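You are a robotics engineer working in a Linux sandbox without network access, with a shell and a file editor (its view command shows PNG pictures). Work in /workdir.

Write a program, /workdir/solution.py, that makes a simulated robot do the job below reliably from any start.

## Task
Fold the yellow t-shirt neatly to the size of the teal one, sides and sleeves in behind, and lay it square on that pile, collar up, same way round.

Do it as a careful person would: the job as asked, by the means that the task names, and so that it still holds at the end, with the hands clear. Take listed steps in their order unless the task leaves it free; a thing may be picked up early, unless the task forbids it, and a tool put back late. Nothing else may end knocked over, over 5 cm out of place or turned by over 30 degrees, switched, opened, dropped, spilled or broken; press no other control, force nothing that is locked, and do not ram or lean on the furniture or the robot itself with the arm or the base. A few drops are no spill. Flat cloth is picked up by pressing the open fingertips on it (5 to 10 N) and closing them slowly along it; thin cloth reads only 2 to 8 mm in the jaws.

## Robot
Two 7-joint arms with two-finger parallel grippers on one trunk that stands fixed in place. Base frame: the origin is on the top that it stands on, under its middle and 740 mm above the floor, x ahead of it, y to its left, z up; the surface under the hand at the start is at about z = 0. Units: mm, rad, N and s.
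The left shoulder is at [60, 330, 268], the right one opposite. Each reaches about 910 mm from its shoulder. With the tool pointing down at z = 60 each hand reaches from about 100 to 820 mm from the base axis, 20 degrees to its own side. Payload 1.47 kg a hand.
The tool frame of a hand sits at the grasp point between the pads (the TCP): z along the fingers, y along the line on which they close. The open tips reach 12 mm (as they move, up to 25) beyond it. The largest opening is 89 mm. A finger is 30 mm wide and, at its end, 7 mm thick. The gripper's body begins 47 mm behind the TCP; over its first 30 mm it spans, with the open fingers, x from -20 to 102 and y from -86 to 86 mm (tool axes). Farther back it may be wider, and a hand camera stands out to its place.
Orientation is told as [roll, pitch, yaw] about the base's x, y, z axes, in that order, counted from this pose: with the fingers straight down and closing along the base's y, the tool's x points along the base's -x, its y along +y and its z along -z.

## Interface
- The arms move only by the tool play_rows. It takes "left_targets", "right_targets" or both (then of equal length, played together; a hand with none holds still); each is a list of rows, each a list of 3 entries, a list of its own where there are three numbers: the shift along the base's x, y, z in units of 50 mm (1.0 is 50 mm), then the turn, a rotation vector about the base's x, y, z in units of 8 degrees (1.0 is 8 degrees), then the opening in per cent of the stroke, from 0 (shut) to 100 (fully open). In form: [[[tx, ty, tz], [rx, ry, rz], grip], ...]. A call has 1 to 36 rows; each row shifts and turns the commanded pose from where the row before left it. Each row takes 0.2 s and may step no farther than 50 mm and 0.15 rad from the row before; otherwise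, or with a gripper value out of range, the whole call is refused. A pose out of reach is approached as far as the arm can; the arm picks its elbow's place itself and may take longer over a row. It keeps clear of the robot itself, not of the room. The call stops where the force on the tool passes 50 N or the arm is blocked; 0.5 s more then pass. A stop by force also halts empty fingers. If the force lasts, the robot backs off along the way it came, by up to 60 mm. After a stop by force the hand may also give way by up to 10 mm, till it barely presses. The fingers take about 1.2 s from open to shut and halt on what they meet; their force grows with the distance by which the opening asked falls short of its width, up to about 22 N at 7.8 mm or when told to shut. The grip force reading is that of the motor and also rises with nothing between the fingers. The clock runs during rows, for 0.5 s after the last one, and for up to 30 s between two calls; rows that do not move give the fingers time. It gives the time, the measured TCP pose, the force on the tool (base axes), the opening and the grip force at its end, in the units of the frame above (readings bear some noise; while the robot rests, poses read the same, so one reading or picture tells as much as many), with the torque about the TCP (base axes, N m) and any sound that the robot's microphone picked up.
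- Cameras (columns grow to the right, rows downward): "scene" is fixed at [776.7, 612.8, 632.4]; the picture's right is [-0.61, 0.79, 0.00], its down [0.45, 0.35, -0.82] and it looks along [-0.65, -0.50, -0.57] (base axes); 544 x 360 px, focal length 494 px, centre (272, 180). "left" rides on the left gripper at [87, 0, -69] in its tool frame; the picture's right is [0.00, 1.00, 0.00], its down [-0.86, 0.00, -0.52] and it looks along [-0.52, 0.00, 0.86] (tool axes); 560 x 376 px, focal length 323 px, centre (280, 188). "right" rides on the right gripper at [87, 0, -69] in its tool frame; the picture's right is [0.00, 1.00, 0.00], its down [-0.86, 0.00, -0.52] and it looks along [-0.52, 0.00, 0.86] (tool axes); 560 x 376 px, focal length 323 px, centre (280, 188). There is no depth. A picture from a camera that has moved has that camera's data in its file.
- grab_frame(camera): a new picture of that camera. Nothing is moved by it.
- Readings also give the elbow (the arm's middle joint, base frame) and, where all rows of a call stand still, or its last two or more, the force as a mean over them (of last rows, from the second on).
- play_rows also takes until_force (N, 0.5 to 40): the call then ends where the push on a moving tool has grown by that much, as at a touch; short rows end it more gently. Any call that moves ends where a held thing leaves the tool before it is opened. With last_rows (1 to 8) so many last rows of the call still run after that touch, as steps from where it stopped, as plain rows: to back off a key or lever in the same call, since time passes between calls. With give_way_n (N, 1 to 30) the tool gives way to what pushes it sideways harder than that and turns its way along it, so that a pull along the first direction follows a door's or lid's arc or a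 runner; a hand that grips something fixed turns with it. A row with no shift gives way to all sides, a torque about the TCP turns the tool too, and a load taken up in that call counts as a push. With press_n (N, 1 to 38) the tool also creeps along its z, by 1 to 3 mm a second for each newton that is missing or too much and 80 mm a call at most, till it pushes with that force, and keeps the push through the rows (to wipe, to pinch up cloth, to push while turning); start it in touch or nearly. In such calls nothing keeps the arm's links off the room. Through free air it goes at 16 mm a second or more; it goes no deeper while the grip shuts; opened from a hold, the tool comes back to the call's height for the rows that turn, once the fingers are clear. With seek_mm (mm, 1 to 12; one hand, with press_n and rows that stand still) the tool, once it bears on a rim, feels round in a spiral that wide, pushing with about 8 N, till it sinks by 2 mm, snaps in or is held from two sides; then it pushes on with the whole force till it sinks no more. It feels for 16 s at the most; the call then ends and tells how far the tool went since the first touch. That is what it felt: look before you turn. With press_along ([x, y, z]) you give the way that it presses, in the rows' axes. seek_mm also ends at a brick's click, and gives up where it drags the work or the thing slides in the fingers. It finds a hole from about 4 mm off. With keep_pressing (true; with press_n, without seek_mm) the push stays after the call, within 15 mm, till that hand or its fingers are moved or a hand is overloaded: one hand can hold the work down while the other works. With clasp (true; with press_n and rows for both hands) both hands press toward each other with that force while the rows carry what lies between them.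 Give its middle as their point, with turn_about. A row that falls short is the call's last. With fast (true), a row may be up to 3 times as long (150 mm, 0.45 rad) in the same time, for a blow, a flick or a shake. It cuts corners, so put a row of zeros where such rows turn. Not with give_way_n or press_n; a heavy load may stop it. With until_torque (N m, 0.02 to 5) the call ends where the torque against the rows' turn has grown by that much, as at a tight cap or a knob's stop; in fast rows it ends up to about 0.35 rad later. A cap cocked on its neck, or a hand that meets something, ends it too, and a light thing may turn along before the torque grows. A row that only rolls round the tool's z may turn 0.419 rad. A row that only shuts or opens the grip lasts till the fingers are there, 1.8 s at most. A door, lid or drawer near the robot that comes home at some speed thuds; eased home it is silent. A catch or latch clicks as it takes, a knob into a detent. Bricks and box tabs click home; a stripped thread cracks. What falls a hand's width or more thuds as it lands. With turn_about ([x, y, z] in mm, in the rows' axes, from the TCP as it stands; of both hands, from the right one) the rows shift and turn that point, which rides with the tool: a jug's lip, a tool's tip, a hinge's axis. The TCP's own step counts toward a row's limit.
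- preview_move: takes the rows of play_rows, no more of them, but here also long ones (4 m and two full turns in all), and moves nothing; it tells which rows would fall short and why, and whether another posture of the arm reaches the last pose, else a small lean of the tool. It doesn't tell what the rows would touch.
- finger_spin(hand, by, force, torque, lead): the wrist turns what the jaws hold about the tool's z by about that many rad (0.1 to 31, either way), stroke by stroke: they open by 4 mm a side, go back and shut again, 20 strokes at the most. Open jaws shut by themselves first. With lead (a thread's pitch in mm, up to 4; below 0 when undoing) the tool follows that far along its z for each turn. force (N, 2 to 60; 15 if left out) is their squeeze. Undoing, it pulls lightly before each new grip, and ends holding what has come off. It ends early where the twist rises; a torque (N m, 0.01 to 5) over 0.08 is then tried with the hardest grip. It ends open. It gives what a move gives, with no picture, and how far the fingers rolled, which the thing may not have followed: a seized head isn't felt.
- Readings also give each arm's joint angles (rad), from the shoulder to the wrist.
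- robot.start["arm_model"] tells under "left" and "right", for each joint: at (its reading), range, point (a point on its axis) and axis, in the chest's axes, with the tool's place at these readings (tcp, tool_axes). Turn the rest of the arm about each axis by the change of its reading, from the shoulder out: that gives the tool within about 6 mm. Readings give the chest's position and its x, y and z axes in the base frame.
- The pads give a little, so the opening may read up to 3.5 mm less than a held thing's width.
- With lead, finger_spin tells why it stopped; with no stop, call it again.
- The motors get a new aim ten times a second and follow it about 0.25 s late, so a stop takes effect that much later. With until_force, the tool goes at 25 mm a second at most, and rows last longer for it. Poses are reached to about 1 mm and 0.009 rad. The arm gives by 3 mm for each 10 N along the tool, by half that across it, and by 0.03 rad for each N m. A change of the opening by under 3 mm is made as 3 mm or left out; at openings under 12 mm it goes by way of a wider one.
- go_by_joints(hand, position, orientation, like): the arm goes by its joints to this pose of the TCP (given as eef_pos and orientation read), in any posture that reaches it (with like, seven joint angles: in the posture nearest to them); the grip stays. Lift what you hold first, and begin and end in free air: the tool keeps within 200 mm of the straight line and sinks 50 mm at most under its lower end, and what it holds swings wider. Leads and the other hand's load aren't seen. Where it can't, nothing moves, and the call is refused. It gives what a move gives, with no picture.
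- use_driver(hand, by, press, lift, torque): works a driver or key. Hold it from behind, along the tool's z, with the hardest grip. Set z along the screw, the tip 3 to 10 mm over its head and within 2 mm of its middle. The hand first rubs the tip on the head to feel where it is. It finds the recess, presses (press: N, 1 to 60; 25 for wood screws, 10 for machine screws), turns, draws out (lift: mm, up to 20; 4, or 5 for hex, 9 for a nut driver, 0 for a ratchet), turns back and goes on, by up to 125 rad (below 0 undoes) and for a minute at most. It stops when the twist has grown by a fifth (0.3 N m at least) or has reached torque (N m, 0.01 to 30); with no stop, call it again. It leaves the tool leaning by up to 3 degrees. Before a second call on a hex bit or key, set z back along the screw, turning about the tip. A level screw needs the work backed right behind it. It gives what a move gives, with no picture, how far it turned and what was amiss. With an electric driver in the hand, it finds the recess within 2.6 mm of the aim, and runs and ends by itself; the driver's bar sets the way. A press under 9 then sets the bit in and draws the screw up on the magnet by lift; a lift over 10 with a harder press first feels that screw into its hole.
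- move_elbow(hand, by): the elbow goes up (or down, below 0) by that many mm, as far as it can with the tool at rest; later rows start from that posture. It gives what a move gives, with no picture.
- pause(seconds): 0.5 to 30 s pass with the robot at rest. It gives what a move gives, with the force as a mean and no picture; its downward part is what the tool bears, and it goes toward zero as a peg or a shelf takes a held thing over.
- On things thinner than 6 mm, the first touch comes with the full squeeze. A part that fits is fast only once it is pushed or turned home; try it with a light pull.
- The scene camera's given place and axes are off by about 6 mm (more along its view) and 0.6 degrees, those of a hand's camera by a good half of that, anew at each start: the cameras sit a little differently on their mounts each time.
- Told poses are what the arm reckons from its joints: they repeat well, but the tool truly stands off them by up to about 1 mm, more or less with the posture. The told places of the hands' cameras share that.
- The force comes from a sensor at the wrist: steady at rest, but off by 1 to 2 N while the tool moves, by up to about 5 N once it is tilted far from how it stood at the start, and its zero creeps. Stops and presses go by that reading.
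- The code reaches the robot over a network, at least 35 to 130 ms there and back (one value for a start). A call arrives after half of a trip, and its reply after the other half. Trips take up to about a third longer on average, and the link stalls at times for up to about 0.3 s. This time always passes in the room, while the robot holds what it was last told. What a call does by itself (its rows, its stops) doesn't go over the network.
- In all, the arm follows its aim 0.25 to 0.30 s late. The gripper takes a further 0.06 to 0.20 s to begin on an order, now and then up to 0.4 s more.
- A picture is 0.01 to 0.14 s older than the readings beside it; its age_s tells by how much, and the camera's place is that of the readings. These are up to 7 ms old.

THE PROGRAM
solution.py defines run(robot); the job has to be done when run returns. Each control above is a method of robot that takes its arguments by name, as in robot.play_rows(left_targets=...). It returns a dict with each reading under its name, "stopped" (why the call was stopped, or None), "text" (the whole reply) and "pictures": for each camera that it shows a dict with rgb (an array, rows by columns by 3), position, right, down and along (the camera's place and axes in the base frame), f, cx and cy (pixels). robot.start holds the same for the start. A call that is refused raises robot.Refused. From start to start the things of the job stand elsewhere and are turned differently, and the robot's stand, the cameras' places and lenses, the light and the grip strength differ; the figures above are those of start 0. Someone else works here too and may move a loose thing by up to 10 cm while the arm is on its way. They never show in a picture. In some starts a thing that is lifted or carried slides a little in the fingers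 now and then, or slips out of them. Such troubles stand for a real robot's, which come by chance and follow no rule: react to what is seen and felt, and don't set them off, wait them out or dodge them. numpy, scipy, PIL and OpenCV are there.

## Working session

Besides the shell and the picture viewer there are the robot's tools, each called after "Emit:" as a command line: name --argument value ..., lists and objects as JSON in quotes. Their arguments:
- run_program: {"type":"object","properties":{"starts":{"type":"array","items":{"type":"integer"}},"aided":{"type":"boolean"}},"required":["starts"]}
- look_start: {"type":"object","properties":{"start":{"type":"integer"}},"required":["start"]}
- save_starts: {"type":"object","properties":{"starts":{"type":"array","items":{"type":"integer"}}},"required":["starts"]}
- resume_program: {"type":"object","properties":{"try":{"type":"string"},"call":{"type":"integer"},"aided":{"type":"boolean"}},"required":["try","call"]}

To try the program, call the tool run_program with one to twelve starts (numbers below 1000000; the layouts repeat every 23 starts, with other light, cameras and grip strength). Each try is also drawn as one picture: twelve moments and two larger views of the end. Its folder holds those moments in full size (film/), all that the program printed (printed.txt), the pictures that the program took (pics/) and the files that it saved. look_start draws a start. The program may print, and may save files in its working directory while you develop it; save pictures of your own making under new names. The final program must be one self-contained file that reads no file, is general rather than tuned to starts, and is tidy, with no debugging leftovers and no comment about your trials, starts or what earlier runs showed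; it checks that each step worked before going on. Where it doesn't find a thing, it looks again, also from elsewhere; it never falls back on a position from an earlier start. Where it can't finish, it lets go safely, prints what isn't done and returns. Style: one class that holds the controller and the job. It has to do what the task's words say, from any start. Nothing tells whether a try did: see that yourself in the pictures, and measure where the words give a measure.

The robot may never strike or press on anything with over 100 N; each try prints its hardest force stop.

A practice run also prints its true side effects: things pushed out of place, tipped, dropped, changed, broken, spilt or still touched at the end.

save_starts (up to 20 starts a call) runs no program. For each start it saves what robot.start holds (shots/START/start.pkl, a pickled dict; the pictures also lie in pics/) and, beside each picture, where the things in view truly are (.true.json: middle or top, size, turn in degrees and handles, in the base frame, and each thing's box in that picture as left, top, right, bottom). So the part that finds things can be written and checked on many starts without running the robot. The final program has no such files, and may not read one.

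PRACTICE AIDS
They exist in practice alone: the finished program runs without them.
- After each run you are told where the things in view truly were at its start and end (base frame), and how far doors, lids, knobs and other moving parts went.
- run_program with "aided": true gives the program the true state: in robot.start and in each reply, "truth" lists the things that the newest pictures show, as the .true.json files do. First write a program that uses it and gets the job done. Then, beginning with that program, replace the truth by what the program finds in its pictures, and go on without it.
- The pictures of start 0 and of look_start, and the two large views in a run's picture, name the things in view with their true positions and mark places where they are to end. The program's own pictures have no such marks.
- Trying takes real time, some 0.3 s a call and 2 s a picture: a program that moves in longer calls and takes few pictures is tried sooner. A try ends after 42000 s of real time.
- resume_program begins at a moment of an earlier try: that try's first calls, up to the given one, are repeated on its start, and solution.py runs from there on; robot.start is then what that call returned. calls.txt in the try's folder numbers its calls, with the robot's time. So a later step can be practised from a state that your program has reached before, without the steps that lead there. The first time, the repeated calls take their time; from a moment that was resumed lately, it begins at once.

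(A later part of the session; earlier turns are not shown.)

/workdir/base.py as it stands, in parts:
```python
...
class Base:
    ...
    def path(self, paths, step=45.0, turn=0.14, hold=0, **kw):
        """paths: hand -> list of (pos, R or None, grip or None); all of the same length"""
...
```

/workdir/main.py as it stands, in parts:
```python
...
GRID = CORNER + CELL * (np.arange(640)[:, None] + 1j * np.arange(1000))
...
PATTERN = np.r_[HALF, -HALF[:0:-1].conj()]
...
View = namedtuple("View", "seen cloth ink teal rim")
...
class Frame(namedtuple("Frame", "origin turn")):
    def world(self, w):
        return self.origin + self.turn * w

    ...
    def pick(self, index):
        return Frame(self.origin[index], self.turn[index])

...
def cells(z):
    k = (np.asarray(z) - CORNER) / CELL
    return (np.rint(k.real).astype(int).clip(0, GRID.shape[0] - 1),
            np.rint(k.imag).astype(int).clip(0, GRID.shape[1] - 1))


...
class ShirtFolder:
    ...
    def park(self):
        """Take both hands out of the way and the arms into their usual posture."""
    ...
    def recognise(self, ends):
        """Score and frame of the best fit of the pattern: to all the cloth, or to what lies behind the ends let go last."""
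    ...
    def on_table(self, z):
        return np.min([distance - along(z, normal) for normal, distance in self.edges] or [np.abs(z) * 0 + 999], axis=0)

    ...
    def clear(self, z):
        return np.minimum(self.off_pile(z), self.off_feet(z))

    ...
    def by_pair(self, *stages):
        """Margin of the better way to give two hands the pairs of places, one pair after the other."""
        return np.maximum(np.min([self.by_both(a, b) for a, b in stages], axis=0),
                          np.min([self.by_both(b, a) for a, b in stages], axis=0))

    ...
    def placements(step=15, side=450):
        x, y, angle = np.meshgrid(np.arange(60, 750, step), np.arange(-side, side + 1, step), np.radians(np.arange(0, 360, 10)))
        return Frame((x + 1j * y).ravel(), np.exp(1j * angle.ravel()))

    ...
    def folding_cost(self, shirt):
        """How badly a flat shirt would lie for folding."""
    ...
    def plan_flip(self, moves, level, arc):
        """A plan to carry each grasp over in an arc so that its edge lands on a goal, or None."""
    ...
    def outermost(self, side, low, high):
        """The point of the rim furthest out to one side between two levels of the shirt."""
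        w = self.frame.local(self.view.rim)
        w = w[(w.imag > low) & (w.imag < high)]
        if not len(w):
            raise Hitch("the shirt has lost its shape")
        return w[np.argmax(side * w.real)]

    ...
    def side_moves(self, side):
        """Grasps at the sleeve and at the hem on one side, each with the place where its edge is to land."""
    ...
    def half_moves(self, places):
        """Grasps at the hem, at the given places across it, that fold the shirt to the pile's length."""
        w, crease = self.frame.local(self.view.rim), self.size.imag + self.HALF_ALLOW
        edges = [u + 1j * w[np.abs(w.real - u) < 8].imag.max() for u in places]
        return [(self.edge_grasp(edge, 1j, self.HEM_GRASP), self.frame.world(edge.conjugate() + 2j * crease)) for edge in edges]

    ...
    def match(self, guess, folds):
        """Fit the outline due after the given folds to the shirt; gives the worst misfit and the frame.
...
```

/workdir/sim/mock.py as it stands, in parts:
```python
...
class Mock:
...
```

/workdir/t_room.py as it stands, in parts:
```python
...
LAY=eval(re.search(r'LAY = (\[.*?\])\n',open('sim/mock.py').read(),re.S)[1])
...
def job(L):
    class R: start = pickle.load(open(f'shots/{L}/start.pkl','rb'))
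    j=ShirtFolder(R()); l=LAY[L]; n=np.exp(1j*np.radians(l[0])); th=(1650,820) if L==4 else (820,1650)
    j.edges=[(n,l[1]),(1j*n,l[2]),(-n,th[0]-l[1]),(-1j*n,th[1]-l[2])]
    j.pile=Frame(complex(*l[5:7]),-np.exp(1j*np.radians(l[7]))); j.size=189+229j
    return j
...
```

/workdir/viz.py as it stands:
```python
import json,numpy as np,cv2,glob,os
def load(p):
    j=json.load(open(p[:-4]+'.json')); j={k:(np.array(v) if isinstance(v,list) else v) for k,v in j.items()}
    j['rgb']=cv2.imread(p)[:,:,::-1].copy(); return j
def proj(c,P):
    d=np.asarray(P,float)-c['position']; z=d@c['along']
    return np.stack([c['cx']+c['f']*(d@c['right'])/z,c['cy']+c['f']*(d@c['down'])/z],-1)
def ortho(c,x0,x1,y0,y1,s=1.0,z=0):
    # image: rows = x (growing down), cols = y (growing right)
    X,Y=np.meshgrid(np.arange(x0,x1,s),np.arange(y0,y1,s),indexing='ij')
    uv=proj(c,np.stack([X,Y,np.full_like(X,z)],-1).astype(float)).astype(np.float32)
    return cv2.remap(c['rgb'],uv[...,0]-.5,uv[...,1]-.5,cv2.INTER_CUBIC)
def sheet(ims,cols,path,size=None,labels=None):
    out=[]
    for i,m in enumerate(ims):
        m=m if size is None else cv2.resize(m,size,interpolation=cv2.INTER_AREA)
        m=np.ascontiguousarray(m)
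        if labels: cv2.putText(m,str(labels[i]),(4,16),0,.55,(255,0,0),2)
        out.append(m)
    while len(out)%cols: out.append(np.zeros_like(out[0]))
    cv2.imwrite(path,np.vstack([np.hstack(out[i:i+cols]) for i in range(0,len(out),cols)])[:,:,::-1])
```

```bash
cd /workdir && for s in 300 306 321; do echo == $s; grep -v "^  #" runs/015_start$s/log.txt | grep -v "^  took\|^  truth\|TRUTH\|stackplan"| cut -c1-150 | awk '!/legs/ || ++n%7==0' | head -64; done
```

```text
== 300
variant REFOLDS 0
variant LEAN 0.5
variant PACKET_WIPE 0.5
  pile (373+277j) yaw 97 size (191+230j) true ([367.0, 271.0, 31.0], 97.0)
  edges [(0, 542.0), (90, 478.0)]
  pile (373+276j) yaw 97 size (191+230j) true ([367.0, 271.0, 31.0], 97.0)
  legs (373+276j)/97 -> (140-580j)/100 cost 63 via left (372+197j)/-160 0.1s
  pile (374+206j) yaw -175 size (191+230j) true ([368.0, 199.0, 31.0], -175.0)
  pile (331+205j) yaw -150 size (191+230j) true ([327.0, 198.0, 31.0], -149.0)
  pile (372+156j) yaw -149 size (191+230j) true ([367.0, 149.0, 31.0], -149.0)
  pile (148-568j) yaw 102 size (191+230j) true ([142.0, -571.0, 31.0], 100.0)
NOTE 1 spread score=-1772.0 hems=[0.0, 0.0] sleeves=[0.0, 0.0] front=0.0 misfit=inf ends=[] at (612-68j) -176
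  pile (148-568j) yaw 101 size (191+230j) true ([142.0, -571.0, 31.0], 100.0)
NOTE 2 drawn score=452.12 ends=[(433.9-282.07j), (314.48+154j)]
  pile (148-567j) yaw 102 size (191+230j) true ([142.0, -571.0, 31.0], 100.0)
NOTE 3 drawn score=494.95 ends=[(436.8+264.27j), (363.84-225.28j)]
  plan span 465 cost 39 at (195+135j) way 160 side 1 swap False
  pile (148-567j) yaw 102 size (191+230j) true ([142.0, -571.0, 31.0], 100.0)
NOTE 4 spread score=336.0 hems=[1.0, 1.0] sleeves=[1.0, 0.0] front=0.0 misfit=168.74 ends=[(278+361.1j), (112.8-90.73j)] at (-48+58j) 25
  plan span 282 cost 87 at (315-120j) way -110 side 1 swap True
  pile (148-568j) yaw 101 size (191+230j) true ([142.0, -571.0, 31.0], 100.0)
NOTE 5 spread score=860.0 hems=[1.0, 1.0] sleeves=[0.0, 0.0] front=1.0 misfit=10.49 ends=[(182.19-72.7j), (446.33-168.19j)] at (494+262j) -114
  plan span 282 cost 73 at (165+0j) way 180 side 1 swap False
  pile (148-568j) yaw 101 size (191+230j) true ([142.0, -571.0, 31.0], 100.0)
NOTE 6 spread score=908.0 hems=[1.0, 1.0] sleeves=[0.0, 1.0] front=0.0 misfit=11.46 ends=[(162.9+141.77j), (165.35-141.28j)] at (563+50j) -173
  plan span 282 cost 65 at (165+0j) way 180 side 1 swap False
  pile (147-567j) yaw 102 size (191+230j) true ([142.0, -571.0, 31.0], 100.0)
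NOTE 7 spread score=1036.0 hems=[1.0, 1.0] sleeves=[0.0, 1.0] front=0.0 misfit=14.73 ends=[(164.4+141.27j), (164.75-141.08j)] at (566+66j) -173
  pile (149-568j) yaw 101 size (191+230j) true ([142.0, -571.0, 31.0], 100.0)
NOTE 8 fold folds=[] misfit=141.45 box=[424.48, 337.58] at (638-201j) -162
NOTE 9 spread score=12.0 hems=[0.0, 0.0] sleeves=[0.0, 0.0] front=0.0 misfit=inf ends=[] at (776-176j) -164
  pile (149-568j) yaw 101 size (191+230j) true ([142.0, -571.0, 31.0], 100.0)
NOTE 10 drawn score=465.41 ends=[(434.9-282.37j), (466.08+182j)]
  plan span 435 cost 44 at (195+75j) way 150 side 1 swap False
NOTE 11 hitch the left hand fell short 
  pile (149-568j) yaw 101 size (191+230j) true ([142.0, -571.0, 31.0], 100.0)
NOTE 12 spread score=608.0 hems=[0.0, 1.0] sleeves=[1.0, 1.0] front=0.0 misfit=119.03 ends=[(307.9+270.8j), (82.56-121.14j)] at (435+87j) -165
  plan span 454 cost 97 at (135-60j) way -150 side 1 swap False
  plan span 454 cost 99 at (135+60j) way 150 side 1 swap False
  plan span 454 cost 135 at (165+240j) way 170 side 1 swap False
  pile (148-567j) yaw 102 size (191+230j) true ([142.0, -571.0, 31.0], 100.0)
NOTE 13 spread score=904.0 hems=[1.0, 1.0] sleeves=[1.0, 1.0] front=1.0 misfit=74.76 ends=[(206.6+471.44j), (124.56+9.36j)] at (48+265j) -11
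  plan span 282 cost 66 at (165+0j) way 180 side 1 swap False
  pile (149-568j) yaw 101 size (191+230j) true ([142.0, -571.0, 31.0], 100.0)
NOTE 14 spread score=1020.0 hems=[1.0, 1.0] sleeves=[1.0, 1.0] front=0.0 misfit=6.44 ends=[(163.07+140.93j), (162.9-140.27j)] at (582-35j) 175
  pile (148-567j) yaw 102 size (191+230j) true ([142.0, -571.0, 31.0], 100.0)
NOTE 15 fold folds=[1.0] misfit=9.84 box=[301.72, 425.88] at (576-28j) 175
  pile (147-567j) yaw 102 size (191+230j) true ([142.0, -571.0, 31.0], 100.0)
NOTE 16 fold folds=[1.0, -1.0] misfit=5.9 box=[200.92, 414.49] at (578+11j) 180
  pile (148-568j) yaw 101 size (191+230j) true ([142.0, -571.0, 31.0], 100.0)
NOTE 17 fold folds=[1.0, -1.0, 0.0] misfit=6.89 box=[205.6, 199.47] at (591+14j) -176
  legs (148-568j)/101 -> (400-240j)/70 cost 25 via right (227-520j)/101 0.1s
  pile (430-223j) yaw 90 size (191+230j) true ([429.0, -228.0, 31.0], 89.0)
NOTE 18 hitch the left hand fell short 
NOTE 19 pile low=[-3.65, -8.82] high=[7.16, 2.82] printed=(5.65+50.93j) size=(202.31+238.18j) turn=1.48 fill=0.92 at (430-223j) 0
  push True ['right'] [430.-223.j 373.+277.j] [90. 97.]
  pile (375+289j) yaw 103 size (191+230j) true ([369.0, 281.0, 31.0], 102.0)
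== 306
variant REFOLDS 0
  pile (392+230j) yaw 18 size (186+227j) true ([394.0, 234.0, 31.0], 17.0)
  edges [(-45, 430.0), (45, 662.0)]
  pile (392+230j) yaw 18 size (186+227j) true ([394.0, 234.0, 31.0], 17.0)
  legs (392+230j)/18 -> (300+500j)/40 cost 15 via left (300+500j)/40 0.1s
  pile (305+496j) yaw 38 size (186+227j) true ([304.0, 501.0, 31.0], 38.0)
NOTE 1 spread score=-1624.0 hems=[0.0, 0.0] sleeves=[0.0, 0.0] front=0.0 misfit=inf ends=[] at (452-284j) 138
  pile (305+496j) yaw 38 size (186+227j) true ([304.0, 501.0, 31.0], 38.0)
NOTE 2 drawn score=452.21 ends=[(645.55+95.35j), (202.67+4j)]
  pile (305+496j) yaw 39 size (186+227j) true ([304.0, 501.0, 31.0], 38.0)
NOTE 3 drawn score=507.04 ends=[(653.5+177.75j), (245.81-123.72j)]
  plan span 477 cost 22 at (315+210j) way 140 side 1 swap False
  pile (305+496j) yaw 38 size (186+227j) true ([304.0, 501.0, 31.0], 38.0)
NOTE 4 spread score=596.0 hems=[1.0, 0.0] sleeves=[1.0, 1.0] front=0.0 misfit=177.37 ends=[(469.64+394.05j), (160.17+26.48j)] at (354-8j) 102
  plan span 433 cost 31 at (285+225j) way 140 side 1 swap False
  pile (295+503j) yaw 39 size (186+227j) true ([294.0, 508.0, 31.0], 38.0)
NOTE 5 spread score=872.0 hems=[1.0, 1.0] sleeves=[1.0, 1.0] front=0.0 misfit=88.46 ends=[(429.17+395.92j), (141.21+54.49j)] at (176+291j) -39
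  plan span 282 cost 192 at (570+210j) way 30 side -1 swap False
  pile (295+503j) yaw 39 size (186+227j) true ([294.0, 508.0, 31.0], 38.0)
NOTE 6 spread score=1120.0 hems=[1.0, 1.0] sleeves=[0.0, 0.0] front=0.0 misfit=10.47 ends=[(498.29+333.06j), (639.09+87.73j)] at (223+4j) 31
  pile (295+503j) yaw 39 size (186+227j) true ([294.0, 508.0, 31.0], 38.0)
NOTE 7 fold folds=[1.0] misfit=14.19 box=[283.32, 440.98] at (216+13j) 28
  pile (295+503j) yaw 39 size (186+227j) true ([294.0, 508.0, 31.0], 38.0)
NOTE 8 fold folds=[1.0, -1.0] misfit=13.6 box=[185.18, 437.71] at (231-11j) 32
  pile (295+503j) yaw 39 size (186+227j) true ([294.0, 508.0, 31.0], 38.0)
NOTE 9 fold folds=[1.0, -1.0, 0.0] misfit=13.82 box=[191.24, 229.99] at (234-15j) 35
  legs (295+503j)/39 -> (360+340j)/-90 cost 27 via left (336+385j)/39 0.1s
  pile (334+387j) yaw 39 size (186+227j) true ([334.0, 392.0, 31.0], 38.0)
  pile (365+339j) yaw -81 size (186+227j) true ([367.0, 342.0, 31.0], -82.0)
  pile (363+340j) yaw -83 size (186+227j) true ([366.0, 342.0, 31.0], -84.0)
  pile (362+340j) yaw -83 size (186+227j) true ([365.0, 342.0, 31.0], -84.0)
NOTE 10 pile low=[-5.87, -6.98] high=[9.65, 10.62] printed=(-2.72+49.27j) size=(194.39+246.88j) turn=2.5 fill=0.91 at (362+340j) -173
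  legs (362+340j)/-83 -> (460+60j)/-90 cost 14 via left (460+60j)/-90 0.1s
  push True ['left'] [362.+340.j 420.+100.j] [-83. -80.]
  pile (421+96j) yaw -77 size (186+227j) true ([425.0, 98.0, 31.0], -78.0)
  push False ['left', 'right'] [421.+96.j 421.+96.j] [-77.  23.]
  push False ['left', 'right'] [421.+96.j 421.+96.j] [-77.   9.]
  push False ['left', 'right'] [421.+96.j 421.+96.j] [-77.  -6.]
  push False ['left', 'right'] [421.+96.j 421.+96.j] [-77. -20.]
  push False ['left', 'right'] [421.+96.j 421.+96.j] [-77. -34.]
  push True ['left', 'right'] [421.+96.j 421.+96.j] [-77. -49.]
  pile (422+94j) yaw -48 size (186+227j) true ([424.0, 97.0, 31.0], -49.0)
  push False ['left', 'right'] [422.+94.j 422.+94.j] [-48.  23.]
  push False ['left', 'right'] [422.+94.j 422.+94.j] [-48.   9.]
  push False ['left', 'right'] [422.+94.j 422.+94.j] [-48.  -6.]
  push False ['left', 'right'] [422.+94.j 422.+94.j] [-48. -20.]
  push False ['left', 'right'] [422.+94.j 422.+94.j] [-48.  23.]
  push False ['left', 'right'] [422.+94.j 422.+94.j] [-48.   9.]
  push False ['left', 'right'] [422.+94.j 422.+94.j] [-48.  -6.]
  push False ['left', 'right'] [422.+94.j 422.+94.j] [-48. -20.]
  push False ['left', 'right'] [422.+94.j 422.+94.j] [-48.  23.]
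  push False ['left', 'right'] [422.+94.j 422.+94.j] [-48.   9.]
  push False ['left', 'right'] [422.+94.j 422.+94.j] [-48.  -6.]
  push False ['left', 'right'] [422.+94.j 422.+94.j] [-48. -20.]
  push True ['left'] [422. +94.j 543.+189.j] [-48. -16.]
  pile (529+193j) yaw -13 size (186+227j) true ([529.0, 194.0, 31.0], -14.0)
  push True ['left'] [529.+193.j 392.+230.j] [-13.  18.]
  pile (393+219j) yaw 25 size (186+227j) true ([393.0, 220.0, 31.0], 23.0)
== 321
variant REFOLDS 0
  pile (283+268j) yaw 90 size (186+224j) true ([277.0, 266.0, 31.0], 90.0)
  edges [(0, 490.0), (90, 522.0)]
  pile (283+268j) yaw 90 size (186+224j) true ([277.0, 266.0, 31.0], 90.0)
  legs (283+268j)/90 -> (260-740j)/90 cost 81 via left (355+323j)/124 0.1s
  pile (352+316j) yaw 121 size (186+224j) true ([349.0, 312.0, 31.0], 121.0)
  pile (372+214j) yaw 123 size (186+224j) true ([369.0, 210.0, 31.0], 121.0)
NOTE 1 spread score=-1564.0 hems=[0.0, 0.0] sleeves=[0.0, 0.0] front=0.0 misfit=inf ends=[] at (589+25j) -168
  pile (373+214j) yaw 122 size (186+224j) true ([369.0, 210.0, 31.0], 121.0)
  legs (373+214j)/122 -> (380+440j)/90 cost 15 via left (380+440j)/90 0.1s
  pile (250+188j) yaw -142 size (186+224j) true ([255.0, 186.0, 31.0], -143.0)
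  pile (307+146j) yaw -143 size (186+224j) true ([305.0, 142.0, 31.0], -143.0)
  pile (268+196j) yaw -143 size (186+224j) true ([265.0, 192.0, 31.0], -143.0)
NOTE 2 drawn score=434.04 ends=[(364.1-413.9j), (181.32-20.23j)]
  pile (270+196j) yaw -143 size (186+224j) true ([265.0, 192.0, 31.0], -143.0)
NOTE 3 drawn score=490.26 ends=[(452.3+278.57j), (420.51-210.67j)]
  plan span 460 cost 27 at (150-315j) way 180 side 1 swap False
  pile (269+196j) yaw -143 size (186+224j) true ([265.0, 192.0, 31.0], -143.0)
  legs (269+196j)/-143 -> (360-700j)/90 cost 123 via left (247+176j)/148 0.1s
  pile (267-747j) yaw 143 size (186+224j) true ([264.0, -750.0, 31.0], 141.0)
NOTE 4 spread score=440.0 hems=[0.0, 0.0] sleeves=[1.0, 1.0] front=0.0 misfit=148.89 ends=[(150.44-78.03j), (149.92-552.8j)] at (319-311j) -174
  plan span 462 cost 39 at (60-315j) way 160 side 1 swap False
  pile (267-746j) yaw 143 size (186+224j) true ([264.0, -750.0, 31.0], 141.0)
NOTE 5 spread score=468.0 hems=[1.0, 0.0] sleeves=[1.0, 1.0] front=0.0 misfit=157.13 ends=[(142.16-90.87j), (-20.79-537.63j)] at (154-523j) 108
  plan span 407 cost 103 at (120-315j) way 180 side 1 swap False
  plan span 407 cost 118 at (195-450j) way -50 side -1 swap False
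  plan span 407 cost 126 at (60-315j) way 170 side 1 swap False
right hand would fall short: row 15 (row 1
right hand would fall short: row 15 (row 1
right hand would fall short: row 15 (row 1
right hand would fall short: row 15 (row 1
  plan span 407 cost 140 at (105+315j) way 180 side 1 swap False
  plan span 407 cost 179 at (255-450j) way -40 side -1 swap False
  plan span 407 cost 226 at (120-285j) way -120 side -1 swap False
right hand would fall short: row 11, 12
right hand would fall short: row 11, 12, 
  plan span 295 cost 104 at (60+0j) way -160 side 1 swap False
NOTE 6 hitch the left hand fell short 
  pile (268-746j) yaw 142 size (186+224j) true ([264.0, -750.0, 31.0], 141.0)
NOTE 7 drawn score=503.88 ends=[(377.66+288j), (260.2-202j)]
  plan span 474 cost 26 at (150-315j) way 180 side 1 swap False
  pile (268-746j) yaw 142 size (186+224j) true ([264.0, -750.0, 31.0], 141.0)
NOTE 8 spread score=628.0 hems=[1.0, 0.0] sleeves=[1.0, 1.0] front=1.0 misfit=182.71 ends=[(150.2-70.63j), (150.97-559.97j)] at (374-446j) 142
  plan span 453 cost 45 at (120-315j) way 180 side 1 swap False
  pile (268-746j) yaw 142 size (186+224j) true ([264.0, -750.0, 31.0], 141.0)
NOTE 9 spread score=824.0 hems=[1.0, 1.0] sleeves=[1.0, 1.0] front=0.0 misfit=134.7 ends=[(120.48-80.02j), (120.02-548.65j)] at (-25-315j) 0
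  plan span 282 cost 170 at (285+135j) way 110 side 1 swap True
  pile (268-745j) yaw 143 size (186+224j) true ([264.0, -750.0, 31.0], 141.0)
NOTE 10 spread score=952.0 hems=[1.0, 1.0] sleeves=[0.0, 1.0] front=1.0 misfit=13.73 ends=[(417.62+184.41j), (150.65+88.99j)] at (406-259j) 109
  plan span 282 cost 146 at (150+0j) way 180 side 1 swap False
  pile (268-746j) yaw 142 size (186+224j) true ([264.0, -750.0, 31.0], 141.0)
NOTE 11 spread score=756.0 hems=[1.0, 1.0] sleeves=[0.0, 0.0] front=0.0 misfit=7.43 ends=[(148.7+142.36j), (147.35-142.12j)] at (566+14j) -179
  pile (268-746j) yaw 142 size (186+224j) true ([264.0, -750.0, 31.0], 141.0)
NOTE 12 fold folds=[1.0] misfit=3.47 box=[289.89, 373.47] at (567+10j) 180
  pile (269-746j) yaw 141 size (186+224j) true ([264.0, -750.0, 31.0], 141.0)
NOTE 13 fold folds=[1.0, -1.0] misfit=5.39 box=[186.44, 393.38] at (560+64j) -172
NOTE 14 hitch the fold is out of reach 
  pile (269-746j) yaw 141 size (186+224j) true ([264.0, -750.0, 31.0], 141.0)
NOTE 15 fold folds=[1.0, -1.0] misfit=5.22 box=[187.37, 383.44] at (568+62j) -173
NOTE 16 hitch the fold is out of reach 
  pile (267-746j) yaw 143 size (186+224j) true ([264.0, -750.0, 31.0], 141.0)
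NOTE 17 fold folds=[1.0, -1.0] misfit=5.35 box=[187.02, 383.72] at (568+61j) -173
  pile (268-746j) yaw 142 size (186+224j) true ([264.0, -750.0, 31.0], 141.0)
NOTE 18 fold folds=[1.0, -1.0, 0.0] misfit=7.67 box=[194.43, 158.99] at (590+82j) -163
```

```bash
cd /workdir && grep -n "preview\|NOTE" /tmp/mock/start7/log.txt | cut -c1-230 | sed -n 1,50p; grep -c . runs/015_start306/log.txt; grep "preview" -A1 runs/015_start306/log.txt | cut -c1-260 | head -20; ls view | head -30
```

```text
25:NOTE 1 spread score=-1592.0 hems=[0.0, 0.0] sleeves=[0.0, 0.0] front=0.0 misfit=inf ends=[] at (443-410j) 135
40:NOTE 2 drawn score=480.19 ends=[(648.5+172.33j), (257.5-106.42j)]
57:NOTE 3 spread score=812.0 hems=[0.0, 1.0] sleeves=[1.0, 1.0] front=1.0 misfit=183.34 ends=[(464.8+388.6j), (165.2+31.5j)] at (572+155j) 177
73:NOTE 4 spread score=968.0 hems=[1.0, 1.0] sleeves=[1.0, 1.0] front=0.0 misfit=84.85 ends=[(475+386.8j), (125+93.1j)] at (223+335j) -51
88:NOTE 5 spread score=1552.0 hems=[1.0, 1.0] sleeves=[1.0, 1.0] front=0.0 misfit=4.51 ends=[(499.4+332.2j), (640.55+87.76j)] at (199+12j) 29
104:NOTE 6 spread score=1536.0 hems=[1.0, 1.0] sleeves=[1.0, 1.0] front=0.0 misfit=3.8 ends=[(491.7+282.5j), (588.3+17.4j)] at (146+4j) 20
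120:NOTE 7 spread score=1548.0 hems=[1.0, 1.0] sleeves=[1.0, 1.0] front=0.0 misfit=3.41 ends=[(521.8+312.6j), (618.3+47.4j)] at (177+36j) 21
135:NOTE 8 spread score=1552.0 hems=[1.0, 1.0] sleeves=[1.0, 1.0] front=0.0 misfit=3.61 ends=[(454.4+332.2j), (595.5+87.8j)] at (160-4j) 30
151:NOTE 9 spread score=1548.0 hems=[1.0, 1.0] sleeves=[1.0, 1.0] front=0.0 misfit=3.34 ends=[(499.4+332.2j), (640.55+87.76j)] at (201-3j) 30
166:NOTE 10 drawn score=483.33 ends=[(649.41+173.33j), (255.13-106.23j)]
183:NOTE 11 spread score=800.0 hems=[1.0, 0.0] sleeves=[1.0, 1.0] front=0.0 misfit=182.71 ends=[(465.9+389.7j), (164.2+30.2j)] at (400-41j) 101
185:  #278 preview nexpr>/lay_out/lay_out/plan_take/approach/feasible: would fall short: row 5 (right: the arm would meet the robot's body)
186:  #279 preview nexpr>/lay_out/lay_out/plan_take/approach/feasible: would fall short: row 5 (right: the arm would meet the robot's body)
187:  #280 preview nexpr>/lay_out/lay_out/plan_take/approach/feasible: would fall short: row 5 (right: the arm would meet the robot's body)
188:  #281 preview nexpr>/lay_out/lay_out/plan_take/approach/feasible: would fall short: row 5 (right: the arm would meet the robot's body)
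190:  #282 preview nexpr>/lay_out/lay_out/plan_take/approach/feasible: would fall short: row 5 (right: the arm would meet the robot's body)
191:  #283 preview nexpr>/lay_out/lay_out/plan_take/approach/feasible: would fall short: row 5 (right: the arm would meet the robot's body)
192:  #284 preview nexpr>/lay_out/lay_out/plan_take/approach/feasible: would fall short: row 5 (right: the arm would meet the robot's body)
193:  #285 preview nexpr>/lay_out/lay_out/plan_take/approach/feasible: would fall short: row 5 (right: the arm would meet the robot's body)
195:  #286 preview nexpr>/lay_out/lay_out/plan_take/approach/feasible: would fall short: row 5 (left: the arm would meet the robot's body)
197:  #287 preview nexpr>/lay_out/lay_out/plan_take/approach/feasible: would fall short: row 5 (left: the arm would meet the robot's body)
199:  #288 preview nexpr>/lay_out/lay_out/plan_take/approach/feasible: would fall short: row 5 (right: the arm would meet the robot's body)
200:  #289 preview nexpr>/lay_out/lay_out/plan_take/approach/feasible: would fall short: row 5 (right: the arm would meet the robot's body)
201:  #290 preview nexpr>/lay_out/lay_out/plan_take/approach/feasible: would fall short: row 5 (right: the arm would meet the robot's body)
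202:  #291 preview nexpr>/lay_out/lay_out/plan_take/approach/feasible: would fall short: row 5 (right: the arm would meet the robot's body)
204:  #292 preview nexpr>/lay_out/lay_out/plan_take/approach/feasible: would fall short: row 5 (left: the arm would meet the robot's body)
220:NOTE 12 spread score=1516.0 hems=[1.0, 1.0] sleeves=[1.0, 1.0] front=1.0 misfit=4.95 ends=[(161.3+96.7j), (348.8-126.7j)] at (583-9j) 146
242:NOTE 13 spread score=928.0 hems=[1.0, 1.0] sleeves=[1.0, 1.0] front=0.0 misfit=86.14 ends=[(475.8+387.5j), (124.3+92.5j)] at (212+338j) -48
257:NOTE 14 spread score=1112.0 hems=[1.0, 1.0] sleeves=[0.0, 1.0] front=1.0 misfit=1.57 ends=[(447.6+168.3j), (182.4+71.7j)] at (444-272j) 109
259:  #362 preview by_hem/lay_out/lay_out/plan_take/approach/feasible: would fall short: row 19 (right: the arm would meet the robot's body)
260:  #363 preview by_hem/lay_out/lay_out/plan_take/approach/feasible: would fall short: row 16 (right: the arm would meet the robot's body)
275:NOTE 15 spread score=1236.0 hems=[1.0, 1.0] sleeves=[1.0, 0.0] front=0.0 misfit=4.38 ends=[(165.1+141.1j), (165-141.1j)] at (587+16j) -178
288:NOTE 16 fold folds=[1.0] misfit=5.76 box=[313.91, 435.02] at (587+21j) -178
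301:NOTE 17 fold folds=[1.0] misfit=5.43 box=[316.25, 437.03] at (583+23j) -178
314:NOTE 18 fold folds=[1.0] misfit=5.22 box=[316.89, 437.03] at (583+23j) -178
327:NOTE 19 fold folds=[1.0] misfit=5.54 box=[316.7, 436.49] at (583+23j) -178
332:NOTE 20 spread score=172.0 hems=[0.0, 0.0] sleeves=[0.0, 0.0] front=0.0 misfit=inf ends=[] at (584-43j) -178
347:NOTE 21 drawn score=480.82 ends=[(638.35+95.38j), (202.67-108j)]
364:NOTE 22 spread score=824.0 hems=[1.0, 0.0] sleeves=[1.0, 1.0] front=1.0 misfit=181.45 ends=[(465.1+388.7j), (165+31.2j)] at (402-51j) 101
380:NOTE 23 spread score=932.0 hems=[1.0, 1.0] sleeves=[1.0, 1.0] front=0.0 misfit=85.24 ends=[(475+386.8j), (125+93.2j)] at (205+335j) -49
395:NOTE 24 spread score=1084.0 hems=[1.0, 1.0] sleeves=[0.0, 1.0] front=1.0 misfit=1.75 ends=[(447.6+168.3j), (182.4+71.7j)] at (465-269j) 112
397:  #571 preview by_hem/lay_out/lay_out/plan_take/approach/feasible: would fall short: row 19 (right: the arm would meet the robot's body)
398:  #572 preview by_hem/lay_out/lay_out/plan_take/approach/feasible: would fall short: row 16 (right: the arm would meet the robot's body)
409:NOTE 25 hitch blocked: left: the arm would meet the robot's body 
418:NOTE 26 spread score=1340.0 hems=[1.0, 1.0] sleeves=[1.0, 0.0] front=0.0 misfit=3.93 ends=[(116.8+117.6j), (213.2-147.6j)] at (569+128j) -160
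420:  #600 preview by_hem/lay_out/lay_out/plan_take/approach/feasible: would fall short: row 18 (right: the arm would meet the robot's body)
421:  #601 preview by_hem/lay_out/lay_out/plan_take/approach/feasible: would fall short: row 15 (right: the arm would meet the robot's body)
422:  #602 preview by_hem/lay_out/lay_out/plan_take/approach/feasible: would fall short: row 18 (right: the arm would meet the robot's body)
423:  #603 preview by_hem/lay_out/lay_out/plan_take/approach/feasible: would fall short: row 15 (right: the arm would meet the robot's body)
438:NOTE 27 spread score=1184.0 hems=[1.0, 1.0] sleeves=[1.0, 0.0] front=0.0 misfit=3.05 ends=[(243.3+222.6j), (146.7-42.6j)] at (587-63j) 160
293
  #339 preview nexpr>/slide/push_pile/push_pile/approach/feasible: left hand would fall short: row 4, 5 (row 4: the arm is stretched; short by 21.0 mm and 0.035 rad; another posture of the arm reaches the last pose)
  #341 [7146|547.0] slide/push_pile/push_pile n=16 L[670, 194, 133] F[0, 0, 1] w88.8/0 R[258, -567, 324] F[0, 0, 0] w88.8/0
a.png
starts0.png
starts12.png
starts16.png
starts20.png
starts4.png
starts8.png
```

```bash
cd /workdir && cat t_room.py; cat t_fold.py; cat mosaic.py | head -40
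```

```text
import pickle, numpy as np, cv2, sys, time
sys.path.insert(0,'sim')
import re
LAY=eval(re.search(r'LAY = (\[.*?\])\n',open('sim/mock.py').read(),re.S)[1])
exec(open('main.py').read())
def job(L):
    class R: start = pickle.load(open(f'shots/{L}/start.pkl','rb'))
    j=ShirtFolder(R()); l=LAY[L]; n=np.exp(1j*np.radians(l[0])); th=(1650,820) if L==4 else (820,1650)
    j.edges=[(n,l[1]),(1j*n,l[2]),(-n,th[0]-l[1]),(-1j*n,th[1]-l[2])]
    j.pile=Frame(complex(*l[5:7]),-np.exp(1j*np.radians(l[7]))); j.size=189+229j
    return j
if __name__=='__main__':
  ims=[]
  for L in eval(sys.argv[1]):
    j=job(L); t=time.time()
    G={'left':Grasp(400+100j,1j,34,50),'right':Grasp(400-200j,-1j,34,50)}
    d=j.plan_lay(G,450,DIAGONAL_DRAPE,j.triangle_cost)[0]; s=j.plan_lay(G,440,SLEEVE_DRAPE,j.hem_cost)[0]
    fc=lambda lay: j.folding_cost(Frame(lay.world(1j*HEM_DRAPE[-1].imag),lay.turn))
    h=[j.plan_lay(G,282,HEM_DRAPE,fc,[k])[0] for k in (1,-1)]
    print(L,*(f'{p.cost:.0f}/{j.brushing(p.frame,p.drape):.0f}' for p in [d,s]+h),f'{time.time()-t:.1f}s')
    im=np.where(j.on_table(GRID)[...,None]>0,np.uint8([200,170,120]),np.uint8([60,60,60])); im[j.clear(GRID)<0]=(0,120,120)
    im=np.ascontiguousarray(im)
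    def poly(z,c): r,k=cells(z); cv2.polylines(im,[np.c_[k,r].astype(np.int32)],True,c,3)
    for p,c in ((d,(0,0,255)),(s,(255,255,255))): poly(p.frame.world(np.r_[p.drape,-p.drape[::-1].conj()]),c)
    for p,c in zip(h,((255,255,0),(255,0,0))): poly(p.frame.world(PATTERN-422j),c)
    for hh in HANDS: poly(j.lanes(hh)[0],(255,0,255))
    im=im[40:560,150:850].copy(); cv2.putText(im,f'{L} '+' '.join(f'{p.cost:.0f}' for p in [d,s]+h),(5,45),0,1.6,(0,0,0),4); ims.append(im)
  import viz; viz.sheet(ims,6,'/tmp/s.png',(330,245))
import sys; sys.path.insert(0,'/workdir/sim'); sys.path.insert(0,'/workdir')
import mock, pickle, numpy as np, os
exec(open('/workdir/main.py').read())
def load(run, k):
    s=int(run.split('start')[1]); m=mock.Mock(s,None,flat=(300,0,0,-1)); m.c.step=lambda:None
    j=ShirtFolder(m); d=np.load(f'/workdir/runs/{run}/view{k:02d}.npz')
    j.edges=[(n,x.real) for n,x in d['edges']]; j.pile=j.home=Frame(*d['pile'][:2]); j.size=d['pile'][2]
    j.view=View(d['seen'],d['cloth'],d['ink'],None,d['rim']); j.park()
    return j
if __name__=='__main__':
  for run,k in [('010_start15',8),('010_start15',9),('010_start15',10),('010_start16',6),('010_start16',7),('010_start16',8),('010_start0',13)]:
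    j=load(run,k); sc,fr=j.recognise([]); mis,j.frame=j.match(fr,[])
    print(run,k,sc,round(mis),[round(s*j.outermost(s,105,190).real) for s in (1,-1)],'cost',j.folding_cost(j.frame).round(),
      'one',[bool(j.plan_flip([m],13.,.33)) for s in (1,-1) for m in j.side_moves(s)],'two',[bool(j.plan_flip(j.side_moves(s),13.,.33)) for s in (1,-1)],
      'half',bool(j.plan_flip(j.half_moves(np.array([1,-1])*74),20.,.3)))
from viz import *
import sys
def mosaic(paths,x0=-250,x1=1050,y0=-1000,y1=1000,s=4.0):
    acc=None
    for p in paths:
        c=load(p)
        m=np.full(c['rgb'].shape[:2],255,np.uint8)
        if 'scene' not in p:
            cv2.fillPoly(m,[np.array([[40,376],[115,240],[160,240],[175,320],[150,376]]),np.array([[520,376],[450,240],[405,240],[390,320],[415,376]])],0)
        o=ortho(c,x0,x1,y0,y1,s).astype(np.float32)
        d=cv2.distanceTransform(np.pad(m,1),cv2.DIST_L2,3)[1:-1,1:-1]
        w=ortho(dict(c,rgb=d),x0,x1,y0,y1,s).clip(0)**3
        acc=(o*w[...,None],w) if acc is None else (acc[0]+o*w[...,None],acc[1]+w)
    im=(acc[0]/np.maximum(acc[1],1e-6)[...,None]).astype(np.uint8)
    for x in range(-200,1001,200): cv2.line(im,(0,int((x-x0)/s)),(im.shape[1],int((x-x0)/s)),(0,0,255) if x==0 else (90,90,90),1)
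    for y in range(-800,801,200): cv2.line(im,(int((y-y0)/s),0),(int((y-y0)/s),im.shape[0]),(0,0,255) if y==0 else (90,90,90),1)
    return im
if __name__=='__main__':
    S=[0,1,2,3,4,5,6,7,10,11,12,22]
    ims=[mosaic([p for p in sorted(glob.glob(f'runs/005_start{s}/pics/*.png'))[3:9]]) for s in S]
    sheet(ims,3,'view/a.png',labels=S)
```

```bash
cd /workdir && cat > /tmp/rooms.py <<'E'
import sys; sys.path.insert(0,'/workdir')
import os; os.chdir('/workdir')
from t_room import *
ims=[]
for L in range(23):
    j=job(L); j.home=j.pile; l=LAY[L]
    im=np.where(j.on_table(GRID)[...,None]>0,np.uint8([200,170,120]),np.uint8([60,60,60])); im[j.clear(GRID)<0]=(0,120,120)
    im=np.ascontiguousarray(im)
    def poly(z,c,w=3): r,k=cells(z); cv2.polylines(im,[np.c_[k,r].astype(np.int32)],True,c,w)
    poly(j.pile.world(np.array([-30-100j,0-140j,30-100j])),(255,0,0))
    poly(complex(*l[3:5])+100*np.exp(1j*np.linspace(0,6.3,20)),(255,255,0))
    for b in j.base.values(): poly(b+730*np.exp(1j*np.linspace(-3,3,90)),(255,255,255),1)
    j.pile=Frame(-2000+0j,1+0j)
    P=j.placements(); P=P.pick(j.on_table(P.world(300j))>0)
    c=j.folding_cost(P); k=c.argmin(); poly(P.pick(k).world(PATTERN),(0,0,255))
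    j.PARITY=0; c2=j.folding_cost(P); k2=c2.argmin(); poly(P.pick(k2).world(PATTERN),(255,0,255),2)
    print(L,round(c[k]),round(c2[k2]),P.origin[k],round(np.degrees(np.angle(1j*P.turn[k]))),P.origin[k2],round(np.degrees(np.angle(1j*P.turn[k2]))))
    im=im[0:600,50:950].copy(); cv2.putText(im,f'{L} {c[k]:.0f} {c2[k2]:.0f}',(5,55),0,2,(0,0,0),5); ims.append(im)
import viz; viz.sheet(ims,6,'/tmp/s.png',(330,220))
E
python3 /tmp/rooms.py
```

```text
0 16 16 (585+0j) 180 (585+0j) 180
1 43 43 (585+0j) 180 (585+0j) 180
2 30 11 (120+0j) 0 (615-15j) 180
3 30 11 (120+0j) 0 (615-15j) 180
4 12 11 (615-15j) 180 (615-15j) 180
5 14 14 (600+0j) 180 (600+0j) 180
6 99 99 (570+0j) 180 (570+0j) 180
7 114 101 (180+30j) 20 (135+120j) -10
8 54 47 (570+0j) 180 (180+150j) -20
9 13 13 (615+0j) 180 (615+0j) 180
10 14 14 (600-15j) 180 (600-15j) 180
11 17 17 (585+0j) 180 (585+0j) 180
12 58 48 (570+0j) 180 (180+150j) -20
13 14 14 (600-15j) 180 (600-15j) 180
14 11 11 (615-15j) 180 (615-15j) 180
15 54 47 (570+0j) 180 (180+150j) -20
16 14 14 (600-15j) 180 (600-15j) 180
17 54 47 (570+0j) 180 (180+150j) -20
18 11 11 (615-15j) 180 (615-15j) 180
19 11 11 (615-15j) 180 (615-15j) 180
20 11 11 (615-15j) 180 (615-15j) 180
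21 13 13 (615+0j) 180 (615+0j) 180
22 94 94 (570+0j) 180 (570+0j) 180
```

View /tmp/s.png

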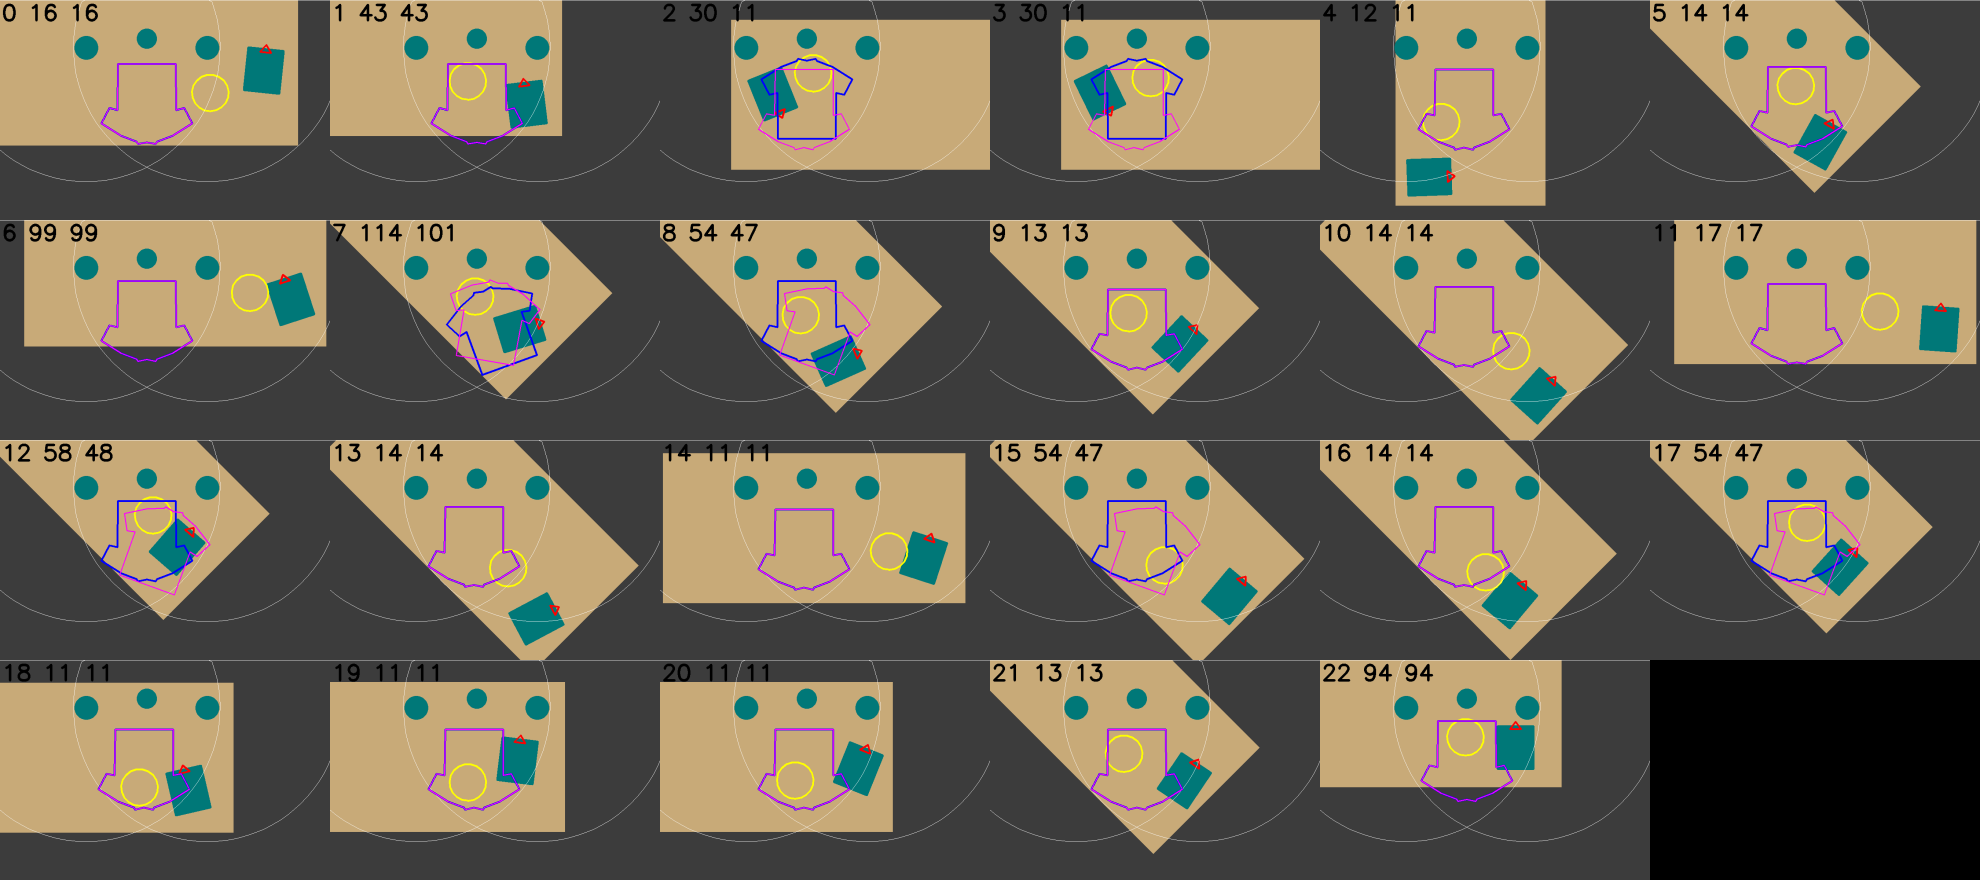

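```bash
cd /workdir && cat > /tmp/l7.py <<'E'
import sys; sys.path.insert(0,'/workdir/sim'); sys.path.insert(0,'/workdir')
import mock, pickle, numpy as np, os
exec(open('/workdir/main.py').read())
os.chdir('/tmp')
def load(path,s):
    m=mock.Mock(s,None,flat=(300,0,0,-1)); m.c.step=lambda:None
    j=ShirtFolder(m); d=np.load(path)
    j.edges=[(n,x.real) for n,x in d['edges']]; j.pile=j.home=Frame(*d['pile'][:2]); j.size=d['pile'][2]
    j.view=View(d['seen'],d['cloth'],d['ink'],None,d['rim']); j.park()
    return j
for path in ['/tmp/mock/start7/view%02d.npz'%k for k in (5,6,7,8)]+['/workdir/runs/015_start306/view06.npz']:
    j=load(path,7); sc,fr=j.recognise([]); mis,j.frame=j.match(fr,[])
    print(path[-12:],sc,round(mis),[round(s*j.outermost(s,105,190).real) for s in (1,-1)],'cost',j.folding_cost(j.frame).round(),
      'one',[bool(j.plan_flip([m],13.,.33)) for s in (1,-1) for m in j.side_moves(s)],'two',[bool(j.plan_flip(j.side_moves(s),13.,.33)) for s in (1,-1)],
      'half',bool(j.plan_flip(j.half_moves(np.array([1,-1])*74),20.,.3)))
    for s in (1,-1):
        mv=j.side_moves(s); print('  ',[(np.round(g.edge),np.round(goal)) for g,goal in mv], np.round(j.by_pair([g.edge for g,_ in mv],[goal for _,goal in mv])))
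E
python3 /tmp/l7.py 2>&1 | sed 's/np.complex128//g'
```

```text
7/view05.npz 1552.0 5 [246, 245] cost 183.0 one [True, True, False, True] two [True, False] half True
   [((417-148j), (273+114j)), ((627+67j), (568+175j))] 8.0
   [((179+281j), (323+19j)), ((473+342j), (532+234j))] -101.0
7/view06.npz 1536.0 4 [246, 245] cost 171.0 one [True, True, False, True] two [True, False] half True
   [((337-189j), (236+93j)), ((580-0j), (544+102j))] -2.0
   [((171+274j), (272-8j)), ((475+289j), (517+173j))] -80.0
7/view07.npz 1548.0 3 [245, 245] cost 128.0 one [True, True, True, True] two [True, False] half True
   [((370-153j), (265+126j)), ((607+34j), (567+141j))] -6.0
   [((196+305j), (301+26j)), ((495+324j), (539+209j))] -69.0
7/view08.npz 1552.0 4 [245, 245] cost 217.0 one [True, True, False, True] two [True, False] half False
   [((382-159j), (233+99j)), ((588+60j), (526+167j))] 25.0
   [((138+266j), (287+7j)), ((429+332j), (490+226j))] -104.0
6/view06.npz 1120.0 10 [188, 197] cost 184.0 one [True, True, True, True] two [True, True] half True
   [((415-101j), (321+58j)), ((647+78j), (588+177j))] 6.0
   [((223+232j), (326+59j)), ((486+341j), (547+240j))] -40.0
```

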